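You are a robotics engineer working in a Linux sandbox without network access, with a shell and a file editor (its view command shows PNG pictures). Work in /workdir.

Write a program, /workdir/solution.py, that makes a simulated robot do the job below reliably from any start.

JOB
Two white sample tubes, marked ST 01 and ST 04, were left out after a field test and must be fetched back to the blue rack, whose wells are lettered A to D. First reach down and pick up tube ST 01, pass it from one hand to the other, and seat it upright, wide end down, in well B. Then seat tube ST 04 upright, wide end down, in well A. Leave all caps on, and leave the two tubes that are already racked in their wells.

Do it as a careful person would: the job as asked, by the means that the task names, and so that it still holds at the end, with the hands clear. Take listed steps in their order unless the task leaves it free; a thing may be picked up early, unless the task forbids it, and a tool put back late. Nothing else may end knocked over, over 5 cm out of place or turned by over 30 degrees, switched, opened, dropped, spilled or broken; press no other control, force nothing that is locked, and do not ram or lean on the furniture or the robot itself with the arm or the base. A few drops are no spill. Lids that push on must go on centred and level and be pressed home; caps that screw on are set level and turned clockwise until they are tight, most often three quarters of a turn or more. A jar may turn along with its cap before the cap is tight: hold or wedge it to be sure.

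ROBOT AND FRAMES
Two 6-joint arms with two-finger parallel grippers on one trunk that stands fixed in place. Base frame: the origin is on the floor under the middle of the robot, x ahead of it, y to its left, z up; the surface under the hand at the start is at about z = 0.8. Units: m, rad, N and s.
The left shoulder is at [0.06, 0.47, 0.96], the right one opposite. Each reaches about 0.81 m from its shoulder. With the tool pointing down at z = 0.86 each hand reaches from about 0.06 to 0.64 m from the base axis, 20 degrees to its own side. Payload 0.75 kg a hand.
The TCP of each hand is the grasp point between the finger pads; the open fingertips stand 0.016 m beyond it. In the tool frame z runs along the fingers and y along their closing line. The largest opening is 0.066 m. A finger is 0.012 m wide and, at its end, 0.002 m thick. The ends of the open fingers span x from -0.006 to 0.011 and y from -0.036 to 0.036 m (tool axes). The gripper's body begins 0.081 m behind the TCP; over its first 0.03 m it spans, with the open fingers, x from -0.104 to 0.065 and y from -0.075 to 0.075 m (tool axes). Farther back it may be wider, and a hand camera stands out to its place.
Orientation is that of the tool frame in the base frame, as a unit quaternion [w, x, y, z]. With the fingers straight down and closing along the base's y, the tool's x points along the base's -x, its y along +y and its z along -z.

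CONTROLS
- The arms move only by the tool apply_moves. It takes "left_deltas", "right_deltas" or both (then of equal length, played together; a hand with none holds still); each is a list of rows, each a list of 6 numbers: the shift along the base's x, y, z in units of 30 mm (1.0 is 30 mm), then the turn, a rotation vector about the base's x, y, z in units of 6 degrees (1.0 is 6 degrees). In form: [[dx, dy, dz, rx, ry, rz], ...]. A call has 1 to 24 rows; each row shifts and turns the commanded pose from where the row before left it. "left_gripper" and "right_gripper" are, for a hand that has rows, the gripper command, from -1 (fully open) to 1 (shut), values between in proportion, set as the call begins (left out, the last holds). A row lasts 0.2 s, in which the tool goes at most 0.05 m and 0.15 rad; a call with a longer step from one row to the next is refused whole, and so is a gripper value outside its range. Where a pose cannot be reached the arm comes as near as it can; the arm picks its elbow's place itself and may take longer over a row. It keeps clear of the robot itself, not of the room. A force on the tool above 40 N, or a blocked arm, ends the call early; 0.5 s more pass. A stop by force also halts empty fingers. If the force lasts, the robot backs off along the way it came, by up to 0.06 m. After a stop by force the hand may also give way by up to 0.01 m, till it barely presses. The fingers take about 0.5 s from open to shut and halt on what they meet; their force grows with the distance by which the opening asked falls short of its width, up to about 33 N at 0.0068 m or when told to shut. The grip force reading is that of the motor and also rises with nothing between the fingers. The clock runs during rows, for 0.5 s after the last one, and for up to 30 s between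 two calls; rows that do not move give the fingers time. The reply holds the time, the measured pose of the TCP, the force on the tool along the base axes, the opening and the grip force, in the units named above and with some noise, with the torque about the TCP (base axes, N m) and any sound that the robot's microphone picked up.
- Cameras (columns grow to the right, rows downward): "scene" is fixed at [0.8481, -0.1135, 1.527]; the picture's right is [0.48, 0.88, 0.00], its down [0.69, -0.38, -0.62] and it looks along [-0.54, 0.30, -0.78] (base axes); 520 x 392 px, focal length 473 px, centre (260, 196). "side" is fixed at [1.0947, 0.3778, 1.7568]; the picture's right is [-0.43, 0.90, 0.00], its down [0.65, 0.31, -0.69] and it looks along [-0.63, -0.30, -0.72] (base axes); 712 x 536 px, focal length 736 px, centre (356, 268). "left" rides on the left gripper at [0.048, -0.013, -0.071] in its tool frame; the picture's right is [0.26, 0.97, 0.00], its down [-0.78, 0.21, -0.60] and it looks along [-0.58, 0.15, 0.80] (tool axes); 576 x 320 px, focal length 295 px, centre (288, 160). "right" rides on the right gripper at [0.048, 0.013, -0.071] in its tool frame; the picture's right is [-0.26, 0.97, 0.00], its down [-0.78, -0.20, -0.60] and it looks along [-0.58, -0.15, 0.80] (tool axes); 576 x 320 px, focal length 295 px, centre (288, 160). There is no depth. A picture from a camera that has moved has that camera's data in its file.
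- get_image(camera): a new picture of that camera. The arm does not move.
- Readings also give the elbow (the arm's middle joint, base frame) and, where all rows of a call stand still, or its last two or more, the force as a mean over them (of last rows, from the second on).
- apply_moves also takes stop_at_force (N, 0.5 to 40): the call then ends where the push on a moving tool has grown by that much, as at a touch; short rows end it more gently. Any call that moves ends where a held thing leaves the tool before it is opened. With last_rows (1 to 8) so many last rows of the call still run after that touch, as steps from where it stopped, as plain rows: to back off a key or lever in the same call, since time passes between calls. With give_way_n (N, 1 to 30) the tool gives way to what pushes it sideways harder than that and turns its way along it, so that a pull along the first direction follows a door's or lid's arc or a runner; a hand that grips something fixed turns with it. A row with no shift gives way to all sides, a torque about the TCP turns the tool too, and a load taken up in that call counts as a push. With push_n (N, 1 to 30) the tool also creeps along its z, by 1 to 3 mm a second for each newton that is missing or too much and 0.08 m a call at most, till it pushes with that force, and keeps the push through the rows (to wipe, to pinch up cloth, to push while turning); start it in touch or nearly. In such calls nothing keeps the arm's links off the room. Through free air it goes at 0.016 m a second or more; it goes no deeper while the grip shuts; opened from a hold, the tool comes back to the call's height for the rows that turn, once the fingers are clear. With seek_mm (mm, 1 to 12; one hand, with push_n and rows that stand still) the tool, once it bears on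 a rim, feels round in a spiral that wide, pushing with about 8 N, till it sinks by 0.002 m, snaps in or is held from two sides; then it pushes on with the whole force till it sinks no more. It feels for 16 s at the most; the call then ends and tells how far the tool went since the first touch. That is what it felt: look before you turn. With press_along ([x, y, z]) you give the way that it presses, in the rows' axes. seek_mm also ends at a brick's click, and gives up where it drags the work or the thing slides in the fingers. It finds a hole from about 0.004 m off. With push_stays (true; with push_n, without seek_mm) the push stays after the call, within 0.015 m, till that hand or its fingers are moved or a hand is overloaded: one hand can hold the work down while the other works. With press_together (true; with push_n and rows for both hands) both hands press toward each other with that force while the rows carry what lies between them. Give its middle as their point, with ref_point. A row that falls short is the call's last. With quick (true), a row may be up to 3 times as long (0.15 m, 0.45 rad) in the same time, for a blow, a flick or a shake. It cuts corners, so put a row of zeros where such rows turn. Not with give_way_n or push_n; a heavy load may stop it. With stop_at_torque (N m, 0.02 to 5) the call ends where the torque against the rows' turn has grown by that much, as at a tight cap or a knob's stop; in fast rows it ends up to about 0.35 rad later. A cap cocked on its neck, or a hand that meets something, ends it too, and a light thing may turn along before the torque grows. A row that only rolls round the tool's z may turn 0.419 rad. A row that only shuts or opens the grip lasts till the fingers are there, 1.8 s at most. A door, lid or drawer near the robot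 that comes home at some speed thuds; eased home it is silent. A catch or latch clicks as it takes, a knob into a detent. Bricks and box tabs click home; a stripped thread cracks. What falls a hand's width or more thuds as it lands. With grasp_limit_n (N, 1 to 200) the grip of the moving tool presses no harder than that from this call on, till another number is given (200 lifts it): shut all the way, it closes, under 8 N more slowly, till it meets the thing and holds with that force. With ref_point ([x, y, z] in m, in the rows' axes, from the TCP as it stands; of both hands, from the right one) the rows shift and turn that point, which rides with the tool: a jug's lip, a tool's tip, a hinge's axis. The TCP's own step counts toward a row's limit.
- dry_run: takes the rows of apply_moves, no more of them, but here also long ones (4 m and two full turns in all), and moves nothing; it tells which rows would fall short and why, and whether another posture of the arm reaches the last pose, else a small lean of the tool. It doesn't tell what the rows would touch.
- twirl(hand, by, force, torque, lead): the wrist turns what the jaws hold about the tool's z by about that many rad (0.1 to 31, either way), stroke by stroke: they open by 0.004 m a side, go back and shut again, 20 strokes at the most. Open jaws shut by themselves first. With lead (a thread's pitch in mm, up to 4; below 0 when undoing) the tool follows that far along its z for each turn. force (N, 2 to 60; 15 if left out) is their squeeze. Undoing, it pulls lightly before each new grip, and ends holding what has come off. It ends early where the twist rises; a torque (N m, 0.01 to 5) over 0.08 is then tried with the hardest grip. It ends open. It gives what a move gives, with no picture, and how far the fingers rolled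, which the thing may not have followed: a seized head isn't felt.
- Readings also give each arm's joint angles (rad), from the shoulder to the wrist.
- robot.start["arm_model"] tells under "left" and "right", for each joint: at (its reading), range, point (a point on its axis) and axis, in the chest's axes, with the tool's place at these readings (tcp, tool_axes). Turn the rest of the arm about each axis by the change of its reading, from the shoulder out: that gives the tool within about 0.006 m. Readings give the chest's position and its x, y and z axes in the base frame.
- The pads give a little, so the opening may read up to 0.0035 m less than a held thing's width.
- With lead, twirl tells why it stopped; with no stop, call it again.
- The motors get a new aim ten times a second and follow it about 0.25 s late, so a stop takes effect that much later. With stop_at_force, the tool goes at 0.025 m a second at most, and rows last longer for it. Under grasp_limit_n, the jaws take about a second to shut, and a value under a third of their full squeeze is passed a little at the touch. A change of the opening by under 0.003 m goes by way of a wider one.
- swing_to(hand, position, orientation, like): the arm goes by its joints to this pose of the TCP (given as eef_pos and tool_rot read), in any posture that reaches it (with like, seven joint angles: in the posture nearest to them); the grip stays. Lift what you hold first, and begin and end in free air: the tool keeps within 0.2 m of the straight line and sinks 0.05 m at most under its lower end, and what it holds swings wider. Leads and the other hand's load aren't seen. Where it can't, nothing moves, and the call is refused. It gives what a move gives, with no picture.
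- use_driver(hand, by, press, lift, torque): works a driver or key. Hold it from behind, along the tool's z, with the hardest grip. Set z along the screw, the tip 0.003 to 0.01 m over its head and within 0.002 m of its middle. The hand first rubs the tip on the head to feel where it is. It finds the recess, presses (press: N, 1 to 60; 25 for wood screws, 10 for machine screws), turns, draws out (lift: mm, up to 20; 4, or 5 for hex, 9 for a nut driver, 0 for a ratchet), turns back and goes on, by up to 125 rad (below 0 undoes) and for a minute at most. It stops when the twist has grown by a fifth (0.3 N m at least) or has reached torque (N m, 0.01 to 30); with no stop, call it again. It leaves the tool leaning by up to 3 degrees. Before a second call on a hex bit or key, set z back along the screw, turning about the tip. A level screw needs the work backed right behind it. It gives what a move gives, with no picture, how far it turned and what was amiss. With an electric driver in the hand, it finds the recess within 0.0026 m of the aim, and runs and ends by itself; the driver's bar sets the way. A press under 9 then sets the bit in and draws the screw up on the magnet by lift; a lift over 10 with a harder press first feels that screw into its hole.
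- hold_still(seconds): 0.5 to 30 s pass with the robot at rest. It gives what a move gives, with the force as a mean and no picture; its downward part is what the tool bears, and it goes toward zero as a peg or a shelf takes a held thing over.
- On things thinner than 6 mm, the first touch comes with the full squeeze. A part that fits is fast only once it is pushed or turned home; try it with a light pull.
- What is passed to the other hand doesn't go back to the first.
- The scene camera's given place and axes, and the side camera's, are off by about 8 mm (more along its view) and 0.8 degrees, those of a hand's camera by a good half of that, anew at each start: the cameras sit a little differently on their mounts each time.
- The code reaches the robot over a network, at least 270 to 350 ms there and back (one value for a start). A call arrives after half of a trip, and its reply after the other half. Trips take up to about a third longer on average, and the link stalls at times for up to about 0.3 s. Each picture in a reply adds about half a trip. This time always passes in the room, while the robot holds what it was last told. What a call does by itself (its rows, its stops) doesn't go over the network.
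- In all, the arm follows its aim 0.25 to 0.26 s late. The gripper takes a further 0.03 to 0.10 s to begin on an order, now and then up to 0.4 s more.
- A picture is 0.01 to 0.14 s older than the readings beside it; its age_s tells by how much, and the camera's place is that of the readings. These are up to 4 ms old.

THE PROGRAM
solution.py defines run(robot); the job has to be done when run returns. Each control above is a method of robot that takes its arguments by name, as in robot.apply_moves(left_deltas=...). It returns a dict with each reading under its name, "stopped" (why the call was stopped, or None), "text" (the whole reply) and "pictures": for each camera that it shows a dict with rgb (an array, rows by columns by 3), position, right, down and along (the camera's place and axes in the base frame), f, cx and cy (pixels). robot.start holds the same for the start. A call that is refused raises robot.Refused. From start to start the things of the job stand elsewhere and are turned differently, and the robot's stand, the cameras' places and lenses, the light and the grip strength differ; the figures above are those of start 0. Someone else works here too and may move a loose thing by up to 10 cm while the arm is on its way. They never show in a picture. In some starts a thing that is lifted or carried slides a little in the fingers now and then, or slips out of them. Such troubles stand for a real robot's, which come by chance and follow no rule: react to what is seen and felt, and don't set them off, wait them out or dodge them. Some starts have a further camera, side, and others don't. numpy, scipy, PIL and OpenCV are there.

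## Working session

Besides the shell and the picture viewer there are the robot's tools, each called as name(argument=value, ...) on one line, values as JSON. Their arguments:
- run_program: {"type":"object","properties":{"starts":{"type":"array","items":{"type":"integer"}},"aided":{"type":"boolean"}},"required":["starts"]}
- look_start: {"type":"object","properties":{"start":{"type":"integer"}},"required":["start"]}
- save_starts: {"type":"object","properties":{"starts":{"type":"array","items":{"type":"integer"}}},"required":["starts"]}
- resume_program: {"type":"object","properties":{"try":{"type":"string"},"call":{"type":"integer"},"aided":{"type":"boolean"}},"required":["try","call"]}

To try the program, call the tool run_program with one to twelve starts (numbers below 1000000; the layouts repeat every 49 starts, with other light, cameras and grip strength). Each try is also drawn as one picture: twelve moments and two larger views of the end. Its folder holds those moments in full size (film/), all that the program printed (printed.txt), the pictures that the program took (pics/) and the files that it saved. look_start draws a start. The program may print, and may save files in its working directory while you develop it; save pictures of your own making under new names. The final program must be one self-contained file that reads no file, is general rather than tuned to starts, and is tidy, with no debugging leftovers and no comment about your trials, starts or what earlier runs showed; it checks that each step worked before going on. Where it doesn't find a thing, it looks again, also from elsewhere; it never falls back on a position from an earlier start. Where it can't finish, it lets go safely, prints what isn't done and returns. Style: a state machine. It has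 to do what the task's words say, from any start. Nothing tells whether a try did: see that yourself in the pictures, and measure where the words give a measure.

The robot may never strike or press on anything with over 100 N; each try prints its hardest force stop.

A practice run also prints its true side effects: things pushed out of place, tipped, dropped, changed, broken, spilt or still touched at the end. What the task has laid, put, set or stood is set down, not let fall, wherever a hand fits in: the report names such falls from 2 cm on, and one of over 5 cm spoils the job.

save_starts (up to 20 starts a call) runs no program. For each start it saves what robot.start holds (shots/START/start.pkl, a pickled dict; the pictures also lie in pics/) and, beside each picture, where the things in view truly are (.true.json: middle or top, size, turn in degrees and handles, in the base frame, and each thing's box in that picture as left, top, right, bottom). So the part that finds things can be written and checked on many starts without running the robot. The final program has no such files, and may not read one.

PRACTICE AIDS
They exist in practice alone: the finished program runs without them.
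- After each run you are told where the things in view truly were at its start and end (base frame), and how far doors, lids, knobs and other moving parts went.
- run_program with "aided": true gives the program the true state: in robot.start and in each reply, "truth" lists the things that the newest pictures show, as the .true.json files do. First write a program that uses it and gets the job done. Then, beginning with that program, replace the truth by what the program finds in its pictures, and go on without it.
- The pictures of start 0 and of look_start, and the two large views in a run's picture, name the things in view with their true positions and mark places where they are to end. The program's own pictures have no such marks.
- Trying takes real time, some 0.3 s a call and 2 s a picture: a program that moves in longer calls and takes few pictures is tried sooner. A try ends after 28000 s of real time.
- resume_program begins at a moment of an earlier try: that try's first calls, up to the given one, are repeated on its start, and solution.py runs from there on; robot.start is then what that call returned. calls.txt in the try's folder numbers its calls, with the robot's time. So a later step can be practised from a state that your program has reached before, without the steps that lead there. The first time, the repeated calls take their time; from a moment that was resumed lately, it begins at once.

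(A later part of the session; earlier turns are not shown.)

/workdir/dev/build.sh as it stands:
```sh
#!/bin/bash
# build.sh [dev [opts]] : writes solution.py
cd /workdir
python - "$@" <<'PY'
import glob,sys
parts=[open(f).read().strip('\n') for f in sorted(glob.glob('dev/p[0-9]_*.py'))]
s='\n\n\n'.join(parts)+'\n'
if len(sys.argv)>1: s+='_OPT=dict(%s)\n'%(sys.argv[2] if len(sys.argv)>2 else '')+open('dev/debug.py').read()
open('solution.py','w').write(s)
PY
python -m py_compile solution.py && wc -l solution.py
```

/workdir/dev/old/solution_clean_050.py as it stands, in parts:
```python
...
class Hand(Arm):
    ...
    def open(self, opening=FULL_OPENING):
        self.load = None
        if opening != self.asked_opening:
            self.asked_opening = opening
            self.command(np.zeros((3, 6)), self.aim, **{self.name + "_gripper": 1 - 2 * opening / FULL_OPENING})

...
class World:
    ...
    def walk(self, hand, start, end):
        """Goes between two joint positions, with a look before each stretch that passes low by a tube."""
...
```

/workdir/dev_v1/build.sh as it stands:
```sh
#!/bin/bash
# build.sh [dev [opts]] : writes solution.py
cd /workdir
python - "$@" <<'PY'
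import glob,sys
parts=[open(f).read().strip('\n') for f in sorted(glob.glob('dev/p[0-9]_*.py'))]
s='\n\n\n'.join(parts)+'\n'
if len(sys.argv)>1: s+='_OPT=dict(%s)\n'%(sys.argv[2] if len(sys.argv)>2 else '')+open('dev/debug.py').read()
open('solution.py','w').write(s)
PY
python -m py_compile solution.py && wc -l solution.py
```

View /workdir/dev/final_0.png

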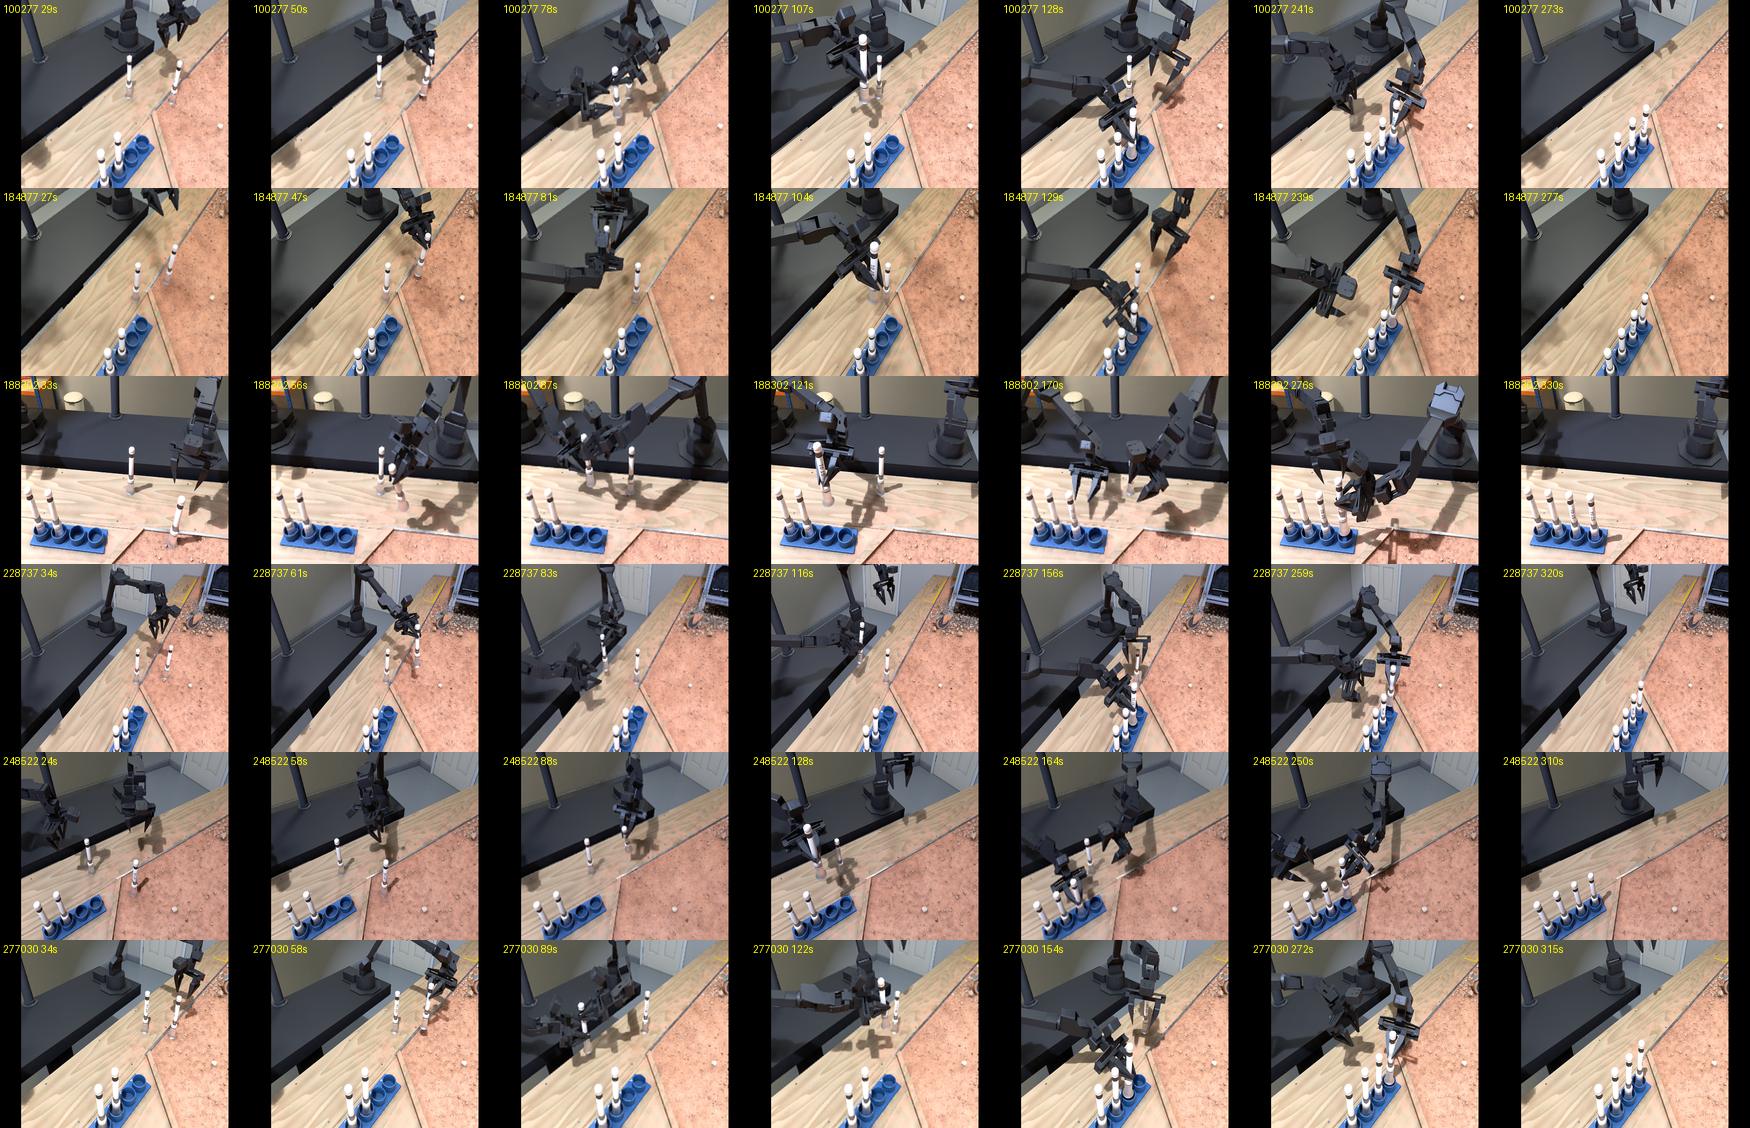

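View /workdir/dev/final_1.png

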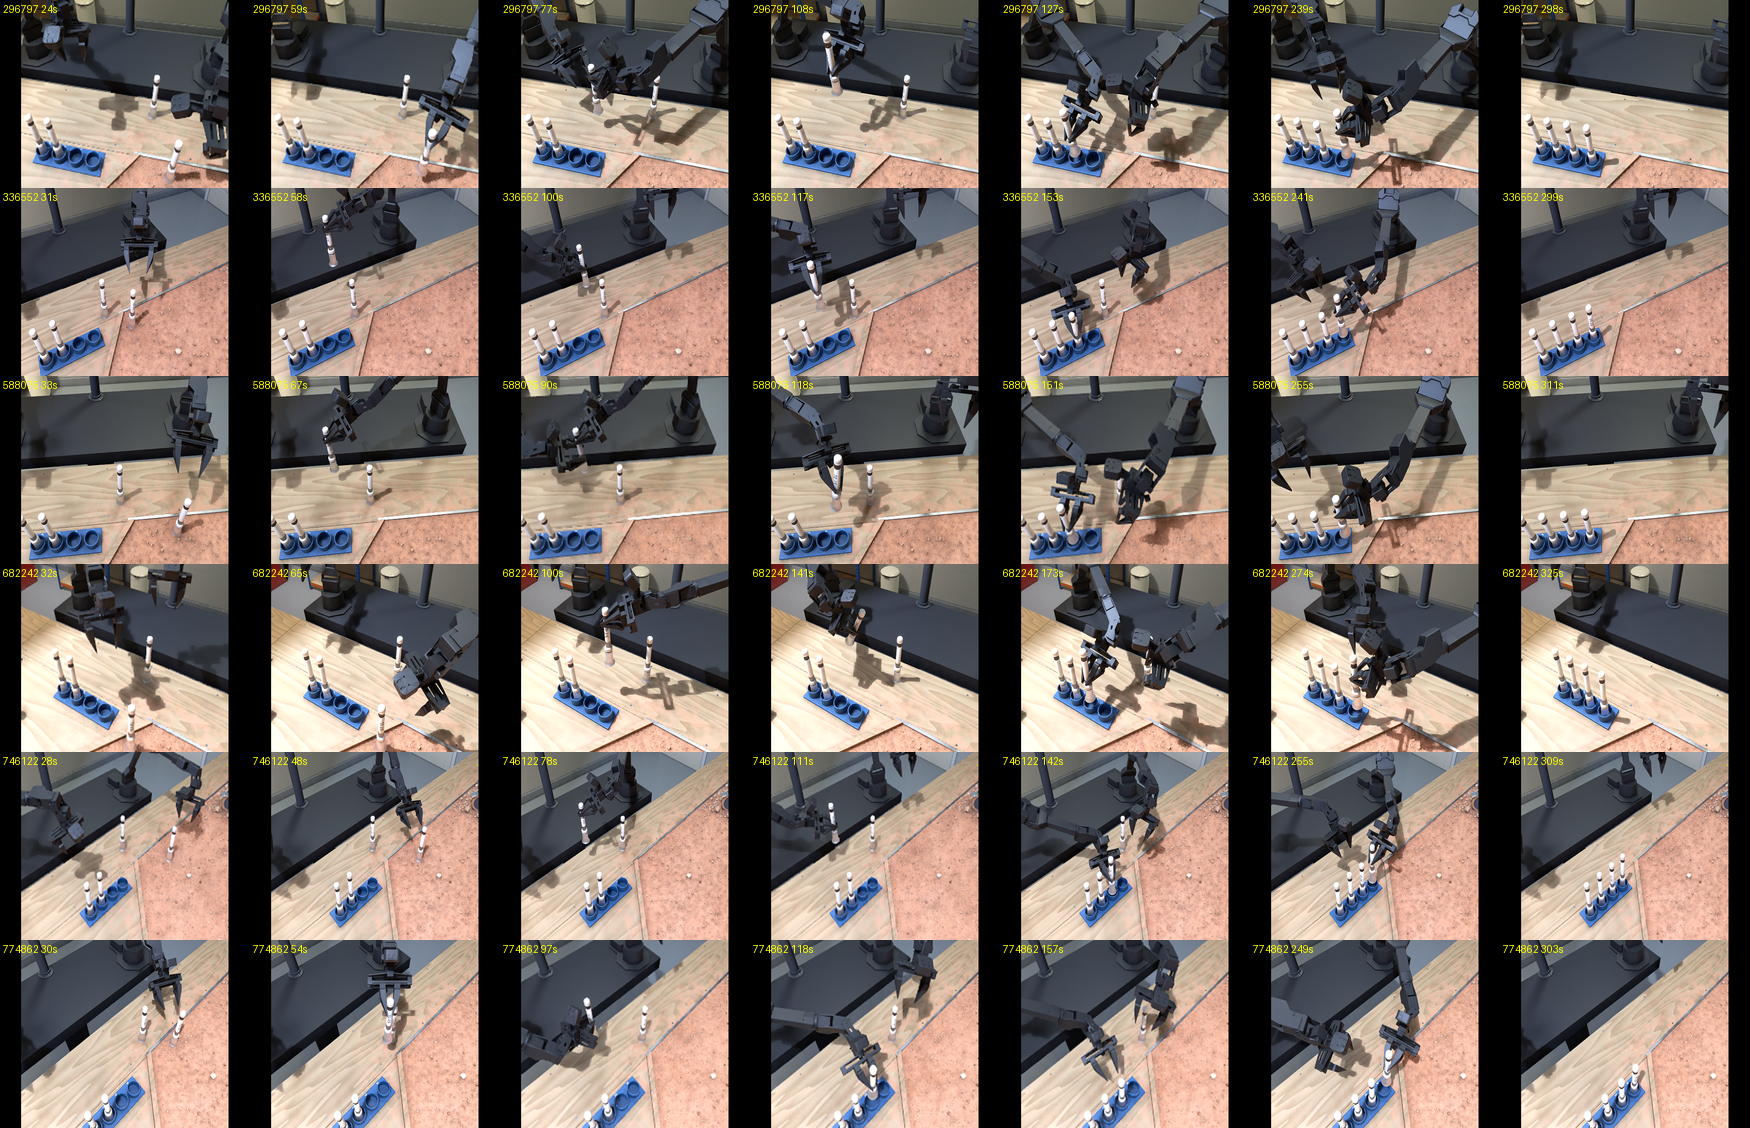

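```bash
cd /workdir/dev; python - <<'EOF'
import ast,re,collections
src=open('old/solution_clean_050.py').read(); tree=ast.parse(src)
words=collections.Counter(re.findall(r'[A-Za-z_]\w*',src))
defs=[n.name for n in ast.walk(tree) if isinstance(n,(ast.FunctionDef,ast.ClassDef))]+[n.id for n in ast.walk(tree) if isinstance(n,ast.Name) and isinstance(n.ctx,ast.Store)]+[n.attr for n in ast.walk(tree) if isinstance(n,ast.Attribute) and isinstance(n.ctx,ast.Store)]+[a.asname or a.name for n in ast.walk(tree) if isinstance(n,(ast.Import,ast.ImportFrom)) for a in n.names]
print('used once:',sorted({d for d in defs if words[d]<2 and words[d.upper()]<2}))
print([l for l in src.split('\n') if re.search(r'truth|pickle|[^._a-z ]open\(|TODO|debug|trial|start \d|earlier run|_OPT',l,re.I)])
print([l.strip() for l in src.split('\n') if 'print(' in l])
EOF
./build.sh dev "rand=2,fib=0.03,seed=5"
```

```text
used once: ['__getitem__', '__matmul__']
[]
['print(f"Could not {state.value}: {failure}")', 'print(line)']
2278 solution.py
```

run_program(starts=[2,10,17,26,35,38,43,47], aided=true)

```text
start 2: the program ran to its end; ended at 594 s after 362 calls; force stops 0; side effects: none; picture: runs/051_start2/film.png
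truly, at the start (base frame, m): sample tube middle [0.539, 0.145, 0.895], turned 32.0 degrees; rack well B top [0.534, -0.082, 0.808], turned -90.0 degrees; sample tube middle [0.466, 0.069, 0.895], turned -77.0 degrees; rack well A top [0.534, -0.016, 0.808], turned -90.0 degrees; tube cap middle [0.464, 0.069, 0.987], turned -77.0 degrees; tube cap middle [0.534, -0.148, 0.995], turned -80.0 degrees; tube cap middle [0.534, -0.214, 0.995], turned -105.0 degrees; tube cap middle [0.539, 0.145, 0.986], turned 32.0 degrees; sample tube middle [0.534, -0.148, 0.903], turned -80.0 degrees; sample tube middle [0.534, -0.214, 0.903], turned -105.0 degrees; blue tube rack middle [0.53, -0.115, 0.819], turned -90.0 degrees; crust crumb middle [0.505, 0.209, 0.804], turned -71.0 degrees; crust crumb middle [0.519, 0.237, 0.804], turned -37.0 degrees; crust crumb middle [0.584, 0.248, 0.804], turned 28.0 degrees; crust crumb middle [0.554, 0.321, 0.804], turned 0.0 degrees; crust crumb middle [0.677, 0.041, 0.803], turned 41.0 degrees
truly, at the end (base frame, m): sample tube middle [0.534, -0.083, 0.903], turned -70.0 degrees; rack well B top [0.534, -0.082, 0.808], turned -90.0 degrees; sample tube middle [0.535, -0.016, 0.903], turned -116.0 degrees; rack well A top [0.534, -0.016, 0.808], turned -90.0 degrees; tube cap middle [0.534, -0.214, 0.995], turned -105.0 degrees; tube cap middle [0.534, -0.148, 0.995], turned -80.0 degrees; sample tube middle [0.534, -0.214, 0.903], turned -105.0 degrees; tube cap middle [0.534, -0.083, 0.995], turned -70.0 degrees; crust crumb middle [0.519, 0.237, 0.804], turned -37.0 degrees; sample tube middle [0.534, -0.148, 0.903], turned -80.0 degrees; grey rock core middle [0.545, -0.551, 0.809], turned -90.0 degrees; crust crumb middle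 [0.584, 0.248, 0.804], turned 28.0 degrees; brown rock core middle [0.545, -0.591, 0.809], turned -90.0 degrees; white core tray middle [0.545, -0.59, 0.806], turned -90.0 degrees; tube cap middle [0.535, -0.016, 0.995], turned -116.0 degrees; cream rock core middle [0.545, -0.631, 0.809], turned -90.0 degrees
truly, parts that move: tester power switch turns from 0 (shut) to 18 (open) degrees: -0 at the start, -0 to -0 on the way, -0 at the end
Could not reach for the tube: the tube has left the left hand
Could not bring the tube over its well: the tube has left the right hand
Both tubes are seated in their wells.

start 10: the program ran to its end; ended at 645 s after 408 calls; force stops 0; side effects: none; picture: runs/051_start10/film.png
truly, at the start (base frame, m): sample tube middle [0.497, 0.234, 0.895], turned 90.0 degrees; rack well B top [0.534, -0.132, 0.808], turned -90.0 degrees; sample tube middle [0.339, 0.079, 0.895], turned -44.0 degrees; rack well A top [0.534, -0.066, 0.808], turned -90.0 degrees; tube cap middle [0.339, 0.079, 0.986], turned -44.0 degrees; tube cap middle [0.497, 0.234, 0.986], turned 90.0 degrees; tube cap middle [0.534, -0.198, 0.995], turned -80.0 degrees; crust crumb middle [0.505, 0.159, 0.804], turned -71.0 degrees; crust crumb middle [0.519, 0.187, 0.804], turned -37.0 degrees; tube cap middle [0.534, -0.264, 0.995], turned -105.0 degrees; sample tube middle [0.534, -0.198, 0.903], turned -80.0 degrees; crust crumb middle [0.554, 0.271, 0.804], turned 0.0 degrees; crust crumb middle [0.564, 0.162, 0.803], turned 82.0 degrees; blue tube rack middle [0.53, -0.165, 0.819], turned -90.0 degrees; crust crumb middle [0.557, 0.315, 0.804], turned -38.0 degrees; crust crumb middle [0.584, 0.198, 0.804], turned 28.0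 degrees
truly, at the end (base frame, m): sample tube middle [0.535, -0.129, 0.903], turned -100.0 degrees; rack well B top [0.534, -0.132, 0.808], turned -90.0 degrees; sample tube middle [0.534, -0.067, 0.903], turned -39.0 degrees; rack well A top [0.534, -0.066, 0.808], turned -90.0 degrees; tube cap middle [0.534, -0.264, 0.995], turned -105.0 degrees; tube cap middle [0.534, -0.198, 0.995], turned -80.0 degrees; sample tube middle [0.534, -0.264, 0.903], turned -105.0 degrees; tube cap middle [0.535, -0.129, 0.995], turned -100.0 degrees; sample tube middle [0.534, -0.198, 0.903], turned -80.0 degrees; tube cap middle [0.534, -0.067, 0.995], turned -39.0 degrees; crust crumb middle [0.557, 0.315, 0.804], turned -38.0 degrees; crust crumb middle [0.554, 0.271, 0.804], turned 0.0 degrees; crust crumb middle [0.519, 0.187, 0.804], turned -37.0 degrees; blue tube rack middle [0.53, -0.165, 0.819], turned -90.0 degrees; grey rock core middle [0.545, -0.601, 0.809], turned -90.0 degrees; crust crumb middle [0.505, 0.159, 0.804], turned -71.0 degrees
truly, parts that move: tester power switch turns from 0 (shut) to 18 (open) degrees: -0 at the start, -0 to -0 on the way, -0 at the end
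Could not hold the tube out to the other hand: the tube has left the left hand
Could not put the tube on the table: the tube has left the left hand
Both tubes are seated in their wells.

start 17: the program ran to its end; ended at 274 s after 113 calls; force stops 0; side effects: tube was dropped, not set down; picture: runs/051_start17/film.png
truly, at the start (base frame, m): sample tube middle [0.496, 0.174, 0.895], turned 68.0 degrees; rack well B top [0.534, -0.082, 0.808], turned -90.0 degrees; sample tube middle [0.366, 0.044, 0.895], turned 166.0 degrees; rack well A top [0.534, -0.016, 0.808], turned -90.0 degrees; tube cap middle [0.366, 0.044, 0.986], turned 166.0 degrees; tube cap middle [0.534, -0.148, 0.995], turned -80.0 degrees; tube cap middle [0.534, -0.214, 0.995], turned -105.0 degrees; sample tube middle [0.534, -0.148, 0.903], turned -80.0 degrees; tube cap middle [0.496, 0.174, 0.986], turned 68.0 degrees; sample tube middle [0.534, -0.214, 0.903], turned -105.0 degrees; blue tube rack middle [0.53, -0.115, 0.819], turned -90.0 degrees; crust crumb middle [0.505, 0.209, 0.804], turned -71.0 degrees; crust crumb middle [0.519, 0.237, 0.804], turned -37.0 degrees; crust crumb middle [0.564, 0.212, 0.803], turned 82.0 degrees; crust crumb middle [0.554, 0.321, 0.804], turned 0.0 degrees; crust crumb middle [0.677, 0.041, 0.803], turned 41.0 degrees
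truly, at the end (base frame, m): sample tube middle [0.217, -0.032, 0.811], turned -167.0 degrees; rack well B top [0.534, -0.082, 0.808], turned -90.0 degrees; sample tube middle [0.366, 0.044, 0.895], turned 166.0 degrees; rack well A top [0.534, -0.016, 0.808], turned -90.0 degrees; tube cap middle [0.534, -0.214, 0.995], turned -105.0 degrees; tube cap middle [0.534, -0.148, 0.995], turned -80.0 degrees; sample tube middle [0.534, -0.214, 0.903], turned -105.0 degrees; tube cap middle [0.366, 0.044, 0.986], turned 166.0 degrees; crust crumb middle [0.557, 0.365, 0.804], turned -38.0 degrees; crust crumb middle [0.554, 0.321, 0.804], turned 0.0 degrees; sample tube middle [0.534, -0.148, 0.903], turned -80.0 degrees; crust crumb middle [0.519, 0.237, 0.804], turned -37.0 degrees; grey rock core middle [0.545, -0.551, 0.809], turned -90.0 degrees; crust crumb middle [0.505, 0.209, 0.804], turned -71.0 degrees; brown rock core middle [0.545, -0.591, 0.809], turned -90.0 degrees; crust crumb middle [0.584, 0.248, 0.804], turned 28.0 degrees
truly, parts that move: tester power switch turns from 0 (shut) to 18 (open) degrees: -0 at the start, -0 to -0 on the way, -0 at the end
Could not grasp the tube: the tube has left the left hand
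Could not choose the next tube and the hand for it: ST 01 is out of reach
Could not choose the next tube and the hand for it: ST 01 is out of reach
Could not choose the next tube and the hand for it: ST 01 is out of reach
Could not choose the next tube and the hand for it: ST 01 is out of reach
Could not choose the next tube and the hand for it: ST 01 is out of reach
Could not choose the next tube and the hand for it: ST 01 is out of reach
Could not choose the next tube and the hand for it: ST 01 is out of reach
Could not choose the next tube and the hand for it: ST 01 is out of reach
Could not choose the next tube and the hand for it: ST 01 is out of reach
Could not choose the next tube and the hand for it: ST 01 is out of reach
Could not choose the next tube and the hand for it: ST 01 is out of reach
Could not choose the next tube and the hand for it: ST 01 is out of reach
Could not choose the next tube and the hand for it: ST 01 is out of reach
Could not choose the next tube and the hand for it: ST 01 is out of reach
Could not choose the next tube and the hand for it: ST 01 is out of reach
Could not choose the next tube and the hand for it: ST 01 is out of reach
Could not choose the next tube and the hand for it: ST 01 is out of reach
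Could not choose the next tube and the hand for it: ST 01 is out of reach
Could not choose the next tube and the hand for it: ST 01 is out of reach
Not done: ST 01 is not seated in well B.
Not done: ST 04 is not seated in well A.
Not done: ST 01 has not been passed from hand to hand.

start 26: the program ran to its end; ended at 322 s after 216 calls; force stops 0; side effects: none; picture: runs/051_start26/film.png
truly, at the start (base frame, m): sample tube middle [0.525, 0.319, 0.895], turned -173.0 degrees; rack well B top [0.534, -0.082, 0.808], turned -90.0 degrees; sample tube middle [0.387, 0.104, 0.895], turned -132.0 degrees; rack well A top [0.534, -0.016, 0.808], turned -90.0 degrees; tube cap middle [0.387, 0.104, 0.986], turned -132.0 degrees; tube cap middle [0.534, -0.148, 0.995], turned -80.0 degrees; tube cap middle [0.534, -0.214, 0.995], turned -105.0 degrees; sample tube middle [0.534, -0.148, 0.903], turned -80.0 degrees; gravel stone middle [0.487, 0.776, 0.805], turned 44.0 degrees; pebble middle [0.496, 0.813, 0.804], turned -47.0 degrees; gravel stone middle [0.497, 0.789, 0.803], turned -33.0 degrees; sample tube middle [0.534, -0.214, 0.903], turned -105.0 degrees; gravel stone middle [0.493, 0.839, 0.805], turned -20.0 degrees; gravel stone middle [0.486, 0.866, 0.804], turned 48.0 degrees; blue tube rack middle [0.53, -0.115, 0.819], turned -90.0 degrees; pebble middle [0.517, 0.793, 0.804], turned -64.0 degrees
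truly, at the end (base frame, m): sample tube middle [0.535, -0.081, 0.903], turned 6.0 degrees; rack well B top [0.534, -0.082, 0.808], turned -90.0 degrees; sample tube middle [0.534, -0.018, 0.903], turned -165.0 degrees; rack well A top [0.534, -0.016, 0.808], turned -90.0 degrees; tube cap middle [0.534, -0.214, 0.995], turned -105.0 degrees; tube cap middle [0.534, -0.148, 0.995], turned -80.0 degrees; sample tube middle [0.534, -0.214, 0.903], turned -105.0 degrees; tube cap middle [0.535, -0.081, 0.995], turned 6.0 degrees; crust crumb middle [0.557, 0.365, 0.804], turned -38.0 degrees; crust crumb middle [0.554, 0.321, 0.804], turned 0.0 degrees; sample tube middle [0.534, -0.148, 0.903], turned -80.0 degrees; crust crumb middle [0.519, 0.237, 0.804], turned -37.0 degrees; grey rock core middle [0.545, -0.551, 0.809], turned -90.0 degrees; crust crumb middle [0.566, 0.543, 0.804], turned -83.0 degrees; crust crumb middle [0.584, 0.248, 0.804], turned 28.0 degrees; brown rock core middle [0.545, -0.591, 0.809], turned -90.0 degrees
truly, parts that move: vent valve turns from 0 (shut) to 90 (open) degrees: 0 at the start, 0 to 0 on the way, 0 at the end
Both tubes are seated in their wells.

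start 35: the program ran to its end; ended at 368 s after 249 calls; force stops 0; side effects: none; picture: runs/051_start35/film.png
truly, at the start (base frame, m): sample tube middle [0.521, 0.17, 0.895], turned 17.0 degrees; rack well B top [0.534, -0.082, 0.808], turned -90.0 degrees; sample tube middle [0.334, 0.081, 0.895], turned 92.0 degrees; rack well A top [0.534, -0.016, 0.808], turned -90.0 degrees; tube cap middle [0.334, 0.081, 0.986], turned 92.0 degrees; tube cap middle [0.521, 0.17, 0.986], turned 17.0 degrees; tube cap middle [0.534, -0.148, 0.995], turned -80.0 degrees; tube cap middle [0.534, -0.214, 0.995], turned -105.0 degrees; sample tube middle [0.534, -0.148, 0.903], turned -80.0 degrees; sample tube middle [0.534, -0.214, 0.903], turned -105.0 degrees; blue tube rack middle [0.53, -0.115, 0.819], turned -90.0 degrees; crust crumb middle [0.505, 0.209, 0.804], turned -71.0 degrees; crust crumb middle [0.519, 0.237, 0.804], turned -37.0 degrees; crust crumb middle [0.554, 0.321, 0.804], turned 0.0 degrees; crust crumb middle [0.584, 0.248, 0.804], turned 28.0 degrees; crust crumb middle [0.557, 0.365, 0.804], turned -38.0 degrees
truly, at the end (base frame, m): sample tube middle [0.534, -0.083, 0.903], turned -131.0 degrees; rack well B top [0.533, -0.082, 0.808], turned -90.0 degrees; sample tube middle [0.53, -0.014, 0.903], turned 31.0 degrees; rack well A top [0.533, -0.016, 0.808], turned -90.0 degrees; tube cap middle [0.534, -0.214, 0.995], turned -105.0 degrees; tube cap middle [0.533, -0.148, 0.995], turned -80.0 degrees; sample tube middle [0.534, -0.214, 0.903], turned -105.0 degrees; tube cap middle [0.534, -0.083, 0.995], turned -131.0 degrees; sample tube middle [0.533, -0.148, 0.903], turned -80.0 degrees; crust crumb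 middle [0.505, 0.209, 0.804], turned -71.0 degrees; grey rock core middle [0.545, -0.551, 0.809], turned -90.0 degrees; brown rock core middle [0.545, -0.591, 0.809], turned -90.0 degrees; white core tray middle [0.545, -0.59, 0.806], turned -90.0 degrees; tube cap middle [0.53, -0.014, 0.995], turned 31.0 degrees; cream rock core middle [0.545, -0.631, 0.809], turned -90.0 degrees; tester power switch middle [0.736, -0.353, 0.891], turned to -0.0 degrees (shut 0.0, open 18.0)
truly, parts that move: tester power switch turns from 0 (shut) to 18 (open) degrees: -0 at the start, -0 to -0 on the way, -0 at the end
Could not bring the tube over its well: the tube has left the left hand
Both tubes are seated in their wells.

start 38: the program ran to its end; ended at 573 s after 331 calls; force stops 0; side effects: none; picture: runs/051_start38/film.png
truly, at the start (base frame, m): sample tube middle [0.544, 0.348, 0.895], turned 130.0 degrees; rack well B top [0.584, -0.032, 0.808], turned -90.0 degrees; sample tube middle [0.448, 0.189, 0.895], turned 115.0 degrees; rack well A top [0.584, 0.034, 0.808], turned -90.0 degrees; tube cap middle [0.448, 0.189, 0.986], turned 115.0 degrees; tube cap middle [0.544, 0.348, 0.986], turned 130.0 degrees; tube cap middle [0.584, -0.098, 0.995], turned -80.0 degrees; tube cap middle [0.584, -0.164, 0.995], turned -105.0 degrees; crust crumb middle [0.555, 0.259, 0.804], turned -71.0 degrees; crust crumb middle [0.569, 0.287, 0.804], turned -37.0 degrees; sample tube middle [0.584, -0.098, 0.903], turned -80.0 degrees; crust crumb middle [0.604, 0.371, 0.804], turned 0.0 degrees; sample tube middle [0.584, -0.164, 0.903], turned -105.0 degrees; blue tube rack middle [0.58, -0.065, 0.819], turned -90.0 degrees; crust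 crumb middle [0.605, 0.247, 0.803], turned 88.0 degrees; crust crumb middle [0.614, 0.262, 0.803], turned 82.0 degrees
truly, at the end (base frame, m): sample tube middle [0.583, -0.032, 0.903], turned -109.0 degrees; rack well B top [0.584, -0.032, 0.808], turned -90.0 degrees; sample tube middle [0.584, 0.032, 0.903], turned 75.0 degrees; rack well A top [0.584, 0.034, 0.808], turned -90.0 degrees; tube cap middle [0.584, -0.164, 0.995], turned -105.0 degrees; tube cap middle [0.584, -0.098, 0.995], turned -80.0 degrees; crust crumb middle [0.569, 0.287, 0.804], turned -37.0 degrees; crust crumb middle [0.555, 0.259, 0.804], turned -71.0 degrees; sample tube middle [0.584, -0.164, 0.903], turned -105.0 degrees; crust crumb middle [0.604, 0.371, 0.804], turned 0.0 degrees; crust crumb middle [0.607, 0.415, 0.804], turned -38.0 degrees; grey rock core middle [0.595, -0.501, 0.809], turned -90.0 degrees; brown rock core middle [0.595, -0.541, 0.809], turned -90.0 degrees; crust crumb middle [0.605, 0.247, 0.803], turned 88.0 degrees; crust crumb middle [0.614, 0.262, 0.803], turned 81.0 degrees; white core tray middle [0.595, -0.54, 0.806], turned -90.0 degrees
Could not hold the tube out to the other hand: the tube has left the left hand
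Could not put the tube on the table: the tube has left the left hand
Both tubes are seated in their wells.

start 43: the program ran to its end; ended at 533 s after 348 calls; force stops 0; side effects: none; picture: runs/051_start43/film.png
truly, at the start (base frame, m): sample tube middle [0.568, 0.171, 0.895], turned 50.0 degrees; rack well B top [0.534, -0.082, 0.808], turned -90.0 degrees; sample tube middle [0.362, 0.036, 0.895], turned -65.0 degrees; rack well A top [0.534, -0.016, 0.808], turned -90.0 degrees; tube cap middle [0.362, 0.036, 0.986], turned -65.0 degrees; tube cap middle [0.534, -0.148, 0.995], turned -80.0 degrees; tube cap middle [0.534, -0.214, 0.995], turned -105.0 degrees; sample tube middle [0.534, -0.148, 0.903], turned -80.0 degrees; sample tube middle [0.534, -0.214, 0.903], turned -105.0 degrees; blue tube rack middle [0.53, -0.115, 0.819], turned -90.0 degrees; gravel stone middle [0.487, 0.776, 0.805], turned 44.0 degrees; gravel stone middle [0.497, 0.79, 0.803], turned -33.0 degrees; pebble middle [0.496, 0.813, 0.804], turned -47.0 degrees; gravel stone middle [0.493, 0.839, 0.805], turned -20.0 degrees; gravel stone middle [0.486, 0.866, 0.804], turned 48.0 degrees; pebble middle [0.517, 0.793, 0.804], turned -64.0 degrees
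truly, at the end (base frame, m): sample tube middle [0.534, -0.081, 0.903], turned 59.0 degrees; rack well B top [0.534, -0.082, 0.808], turned -90.0 degrees; sample tube middle [0.534, -0.018, 0.903], turned -100.0 degrees; rack well A top [0.534, -0.016, 0.808], turned -90.0 degrees; tube cap middle [0.534, -0.214, 0.995], turned -105.0 degrees; tube cap middle [0.534, -0.148, 0.995], turned -80.0 degrees; sample tube middle [0.534, -0.214, 0.903], turned -105.0 degrees; tube cap middle [0.534, -0.081, 0.995], turned 59.0 degrees; sample tube middle [0.534, -0.148, 0.903], turned -80.0 degrees; grey rock core middle [0.545, -0.551, 0.809], turned -90.0 degrees; brown rock core middle [0.545, -0.591, 0.809], turned -90.0 degrees; white core tray middle [0.545, -0.59, 0.806], turned -90.0 degrees; tube cap middle [0.534, -0.018, 0.995], turned -100.0 degrees; cream rock core middle [0.545, -0.631, 0.809], turned -90.0 degrees; tester power switch middle [0.736, -0.353, 0.891], turned to -0.0 degrees (shut 0.0, open 18.0)
truly, parts that move: tester power switch turns from 0 (shut) to 18 (open) degrees: -0 at the start, -0 to -0 on the way, -0 at the end
Could not grasp the tube: the tube has left the left hand
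Both tubes are seated in their wells.

start 47: the program ran to its end; ended at 393 s after 250 calls; force stops 0; side effects: none; picture: runs/051_start47/film.png
truly, at the start (base frame, m): sample tube middle [0.549, 0.171, 0.895], turned -81.0 degrees; rack well B top [0.584, -0.082, 0.808], turned -90.0 degrees; sample tube middle [0.338, 0.088, 0.895], turned 129.0 degrees; rack well A top [0.584, -0.016, 0.808], turned -90.0 degrees; tube cap middle [0.338, 0.088, 0.986], turned 129.0 degrees; tube cap middle [0.549, 0.171, 0.986], turned -81.0 degrees; tube cap middle [0.584, -0.148, 0.995], turned -80.0 degrees; tube cap middle [0.584, -0.214, 0.995], turned -105.0 degrees; sample tube middle [0.584, -0.148, 0.903], turned -80.0 degrees; sample tube middle [0.584, -0.214, 0.903], turned -105.0 degrees; blue tube rack middle [0.58, -0.115, 0.819], turned -90.0 degrees; crust crumb middle [0.555, 0.209, 0.804], turned -71.0 degrees; crust crumb middle [0.569, 0.237, 0.804], turned -37.0 degrees
truly, at the end (base frame, m): sample tube middle [0.584, -0.083, 0.903], turned 173.0 degrees; rack well B top [0.584, -0.082, 0.808], turned -90.0 degrees; sample tube middle [0.584, -0.015, 0.903], turned 136.0 degrees; rack well A top [0.584, -0.016, 0.808], turned -90.0 degrees; tube cap middle [0.584, -0.214, 0.995], turned -105.0 degrees; tube cap middle [0.584, -0.148, 0.995], turned -80.0 degrees; sample tube middle [0.584, -0.214, 0.903], turned -105.0 degrees; tube cap middle [0.584, -0.083, 0.995], turned 173.0 degrees; crust crumb middle [0.604, 0.321, 0.804], turned 0.0 degrees; crust crumb middle [0.569, 0.237, 0.804], turned -37.0 degrees; sample tube middle [0.584, -0.148, 0.903], turned -80.0 degrees; crust crumb middle [0.555, 0.209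, 0.804], turned -71.0 degrees; grey rock core middle [0.595, -0.551, 0.809], turned -90.0 degrees; brown rock core middle [0.595, -0.591, 0.809], turned -90.0 degrees; white core tray middle [0.595, -0.59, 0.806], turned -90.0 degrees; crust crumb middle [0.634, 0.248, 0.804], turned 28.0 degrees
truly, parts that move: tester power switch turns from 0 (shut) to 18 (open) degrees: -0 at the start, -0 to -0 on the way, -0 at the end
Could not hold the tube out to the other hand: the tube has left the left hand
Both tubes are seated in their wells.
```

```bash
cd /workdir/dev; grep "stock\|TEST\|truth new" ../runs/051_start17/log.txt | cut -c1-260 | head -16; ls ../runs/051_start17/pics | grep png | tail -5; echo; for d in ../runs/0{41,42,46,47,51}_start*; do grep -h -A40 "TEST DROP" $d/log.txt | awk -v d=$(basename $d) '/TEST DROP/{p=$0; sub(/.*TEST DROP/,"",p); w=1} w&&/truth new/{q=$0; sub(/.*truth new/,"",q); print d, p, q; w=0}'; done | cut -c1-130
```

```text
   0.0 #1   truth new [([0.496, 0.174, 0.895], 0), ([0.366, 0.044, 0.895], 0), ([0.534, -0.148, 0.903], 0), ([0.534, -0.214, 0.903], 0), ([0.53, -0.115, 0.819], 0)]
   0.0 #2   stock [ 0.533 -0.119  0.8  ] [(None, [0.366, 0.04, 0.8], [0.0, 0.0, 1.0]), (None, [0.495, 0.171, 0.8], [0.0, 0.0, 1.0])] [([0.496, 0.174, 0.895], 0), ([0.366, 0.044, 0.895], 0)]
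  51.6 #32   truth new [([0.496, 0.175, 0.945], 0)]
  55.7 #35   truth new [([0.516, 0.163, 0.999], 1)]
  55.7 #35 TEST FIB left 13 -2.6
  57.6 #37   truth new [([0.502, 0.106, 1.007], 1)]
  59.5 #39   truth new [([0.478, 0.045, 1.012], 1)]
  61.6 #41   truth new [([0.438, -0.017, 1.016], 2)]
  63.5 #43   truth new [([0.388, -0.075, 1.019], 2)]
  65.5 #45   truth new [([0.324, -0.129, 1.023], 2)]
  88.3 #59 TEST DROP left [ 0.321 -0.131  0.926]
 104.9 #65   truth new [([0.217, -0.032, 0.811], 96)]
 124.3 #75   stock [ 0.533 -0.119  0.8  ] [('ST 04', [0.366, 0.04, 0.8], [0.0, 0.0, 1.0]), ('ST 01', [0.25, -0.126, 0.823], [-0.33, 0.94, -0.08])] [([0.217, -0.032, 0.811], 96), ([0.366, 0.044, 0.895], 0)]
 124.3 #77   stock [ 0.533 -0.119  0.8  ] [('ST 04', [0.366, 0.04, 0.8], [0.0, 0.0, 1.0]), ('ST 01', [0.25, -0.126, 0.823], [-0.33, 0.94, -0.08])] [([0.217, -0.032, 0.811], 96), ([0.366, 0.044, 0.895], 0)]
 124.3 #79   stock [ 0.533 -0.119  0.8  ] [('ST 04', [0.366, 0.04, 0.8], [0.0, 0.0, 1.0]), ('ST 01', [0.25, -0.126, 0.823], [-0.33, 0.94, -0.08])] [([0.217, -0.032, 0.811], 96), ([0.366, 0.044, 0.895], 0)]
 124.3 #81   stock [ 0.533 -0.119  0.8  ] [('ST 04', [0.366, 0.04, 0.8], [0.0, 0.0, 1.0]), ('ST 01', [0.25, -0.126, 0.823], [-0.33, 0.94, -0.08])] [([0.217, -0.032, 0.811], 96), ([0.366, 0.044, 0.895], 0)]
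121_side.png
122_scene.png
123_side.png
124_scene.png
125_side.png

041_start1  left [ 0.532 -0.013  0.844]  [([0.535, -0.015, 0.904], 1)]
041_start1  left [ 0.537 -0.017  0.84 ]  [([0.529, 0.0, 0.918], 8)]
041_start14  right [0.284 0.081 0.86 ]  [([0.274, 0.057, 0.921], 8)]
041_start14  right [ 0.536 -0.07   0.848]  [([0.535, -0.081, 0.903], 0)]
041_start22  left [0.285 0.009 0.863]  [([0.29, 0.016, 0.895], 0)]
041_start22  left [ 0.348 -0.135  0.856]  [([0.355, -0.128, 0.895], 0)]
041_start30  left [0.621 0.147 0.899]  [([0.739, 0.135, 0.816], 93)]
041_start30  left [0.585 0.165 0.819]  [([0.66, 0.106, 0.866], 93)]
041_start38  left [0.532 0.204 1.074]  [([0.44, 0.315, 0.816], 93)]
041_start38  left [0.569 0.01  1.04 ]  [([0.44, -0.022, 0.816], 93)]
041_start45  left [0.39  0.033 1.03 ]  [([0.389, 0.007, 0.895], 0)]
041_start45  right [0.384 0.01  0.8  ]  [([0.389, 0.007, 0.946], 1)]
041_start47  right [ 0.584 -0.081  0.844]  [([0.585, -0.081, 0.903], 0)]
041_start47  left [0.562 0.162 0.918]  [([0.572, 0.148, 0.895], 0)]
041_start7  right [ 0.526 -0.081  0.842]  [([0.534, -0.082, 0.904], 1)]
042_start16  left [ 0.313 -0.137  0.885]  [([0.314, -0.14, 1.056], 1)]
042_start16  left [0.293 0.111 0.874]  [([0.276, 0.1, 0.895], 0)]
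042_start16  left [0.293 0.008 0.897]  [([0.252, 0.106, 0.816], 93)]
042_start2  right [ 0.536 -0.096  0.872]  [([0.534, -0.083, 0.932], 4)]
042_start2  right [ 0.529 -0.1    0.83 ]  [([0.532, -0.082, 0.919], 2)]
042_start20  right [0.296 0.024 0.901]  [([0.281, 0.022, 0.978], 2)]
042_start20  right [ 0.541 -0.074  0.828]  [([0.534, -0.083, 0.904], 1)]
042_start20  left [0.499 0.104 0.903]  [([0.541, -0.014, 0.849], 96)]
042_start25  right [ 0.582 -0.072  0.873]  [([0.582, -0.07, 0.934], 1)]
042_start25  left [0.438 0.153 0.848]  [([0.512, 0.07, 0.836], 80)]
042_start25  left [0.608 0.107 0.936]  [([0.783, 0.104, 0.816], 93)]
042_start33  left [0.354 0.004 0.886]  [([0.347, -0.003, 0.895], 0)]
042_start33  left [ 0.587 -0.025  0.841]  [([0.581, -0.031, 0.904], 1)]
042_start33  left [0.593 0.037 0.828]  [([0.583, 0.033, 0.904], 0)]
042_start41  right [0.244 0.162 0.954]  [([0.252, 0.157, 0.895], 0)]
042_start41  right [0.24  0.16  0.845]  [([0.266, 0.105, 1.112], 1)]
042_start41  right [ 0.508 -0.023  0.928]  [([0.394, 0.029, 0.816], 93)]
042_start5  left [ 0.37  -0.064  0.863]  [([0.357, -0.069, 0.895], 0)]
042_start5  left [ 0.594 -0.077  0.808]  [([0.582, -0.084, 0.903], 0)]
042_start5  left [0.592 0.005 0.873]  [([0.581, 0.001, 0.934], 1)]
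042_start9  left [0.53  0.171 0.8  ]  [([0.531, 0.166, 0.945], 0)]
042_start9  right [ 0.291 -0.004  0.876]  [([0.264, 0.119, 0.816], 93)]
042_start9  right [ 0.533 -0.081  0.857]  [([0.532, -0.082, 0.907], 0)]
046_start12  left [ 0.299 -0.029  0.882]  [([0.296, -0.029, 0.895], 0)]
046_start12  right [0.314 0.049 0.877]  [([0.312, 0.047, 0.895], 1)]
046_start18  left [ 0.329 -0.014  0.868]  [([0.344, 0.007, 0.895], 0)]
046_start18  left [ 0.511 -0.041  0.853]  [([0.529, -0.036, 0.938], 0)]
046_start28  left [0.636 0.187 0.904]  [([0.663, 0.324, 0.816], 93)]
046_start28  left [ 0.585 -0.022  0.873]  [([0.583, -0.01, 0.934], 1)]
046_start36  right [ 0.319 -0.025  0.881]  [([0.334, -0.031, 1.008], 1)]
046_start36  left [ 0.542 -0.024  0.849]  [([0.534, -0.017, 0.904], 1)]
046_start4  left [ 0.34  -0.039  0.871]  [([0.399, -0.179, 0.816], 93)]
046_start4  left [ 0.539 -0.078  0.846]  [([0.534, -0.081, 0.903], 0)]
046_start44  left [0.377 0.029 0.925]  [([0.341, 0.172, 0.816], 93)]
046_start44  right [ 0.384 -0.118  0.972]  [([0.385, -0.259, 0.816], 93)]
047_start24  left [ 0.351 -0.154  0.9  ]  [([0.443, -0.222, 0.816], 93)]
047_start24  left [0.627 0.021 0.926]  [([0.635, 0.021, 0.895], 0)]
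047_start32  right [0.469 0.08  1.092]  [([0.354, -0.006, 0.816], 93)]
047_start32  right [ 0.402 -0.053  0.918]  [([0.565, -0.083, 0.847], 95)]
047_start4  right [0.43  0.022 0.999]  [([0.304, -0.029, 0.816], 93)]
047_start40  right [ 0.59  -0.07   0.875]  [([0.564, -0.066, 0.934], 3)]
047_start40  left [ 0.595 -0.011  0.824]  [([0.583, -0.016, 0.904], 1)]
047_start8  left [0.299 0.037 0.877]  [([0.382, 0.132, 0.816], 93)]
047_start8  right [ 0.351 -0.099  0.867]  [([0.364, -0.196, 0.816], 93)]
051_start10  left [0.43  0.016 0.937]  [([0.369, 0.149, 0.816], 93)]
051_start10  left [ 0.321 -0.052  1.01 ]  [([0.597, 0.035, 0.824], 98)]
051_start17  left [ 0.321 -0.131  0.926]  [([0.217, -0.032, 0.811], 96)]
051_start2  left [0.316 0.025 0.866]  [([0.316, 0.041, 0.895], 0)]
051_start2  right [0.33  0.049 0.977]  [([0.276, -0.068, 0.816], 93)]
051_start26  right [ 0.535 -0.069  0.834]  [([0.535, -0.081, 0.903], 0)]
051_start26  left [ 0.534 -0.005  0.848]  [([0.534, -0.018, 0.903], 0)]
051_start35  left [0.465 0.084 0.938]  [([0.466, 0.086, 0.895], 1)]
051_start35  left [ 0.531 -0.016  0.848]  [([0.534, -0.016, 0.904], 1)]
051_start38  left [0.585 0.341 0.958]  [([0.663, 0.241, 0.816], 93)]
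051_start38  left [0.283 0.146 0.838]  [([0.312, 0.052, 0.816], 93)]
051_start43  left [ 0.338 -0.168  0.925]  [([0.245, -0.05, 0.813], 94)]
051_start43  right [ 0.379 -0.122  0.821]  [([0.373, -0.115, 0.895], 0)]
051_start47  left [0.452 0.052 0.915]  [([0.452, 0.055, 0.895], 0)]
051_start47  right [ 0.584 -0.084  0.825]  [([0.584, -0.083, 0.904], 0)]
```

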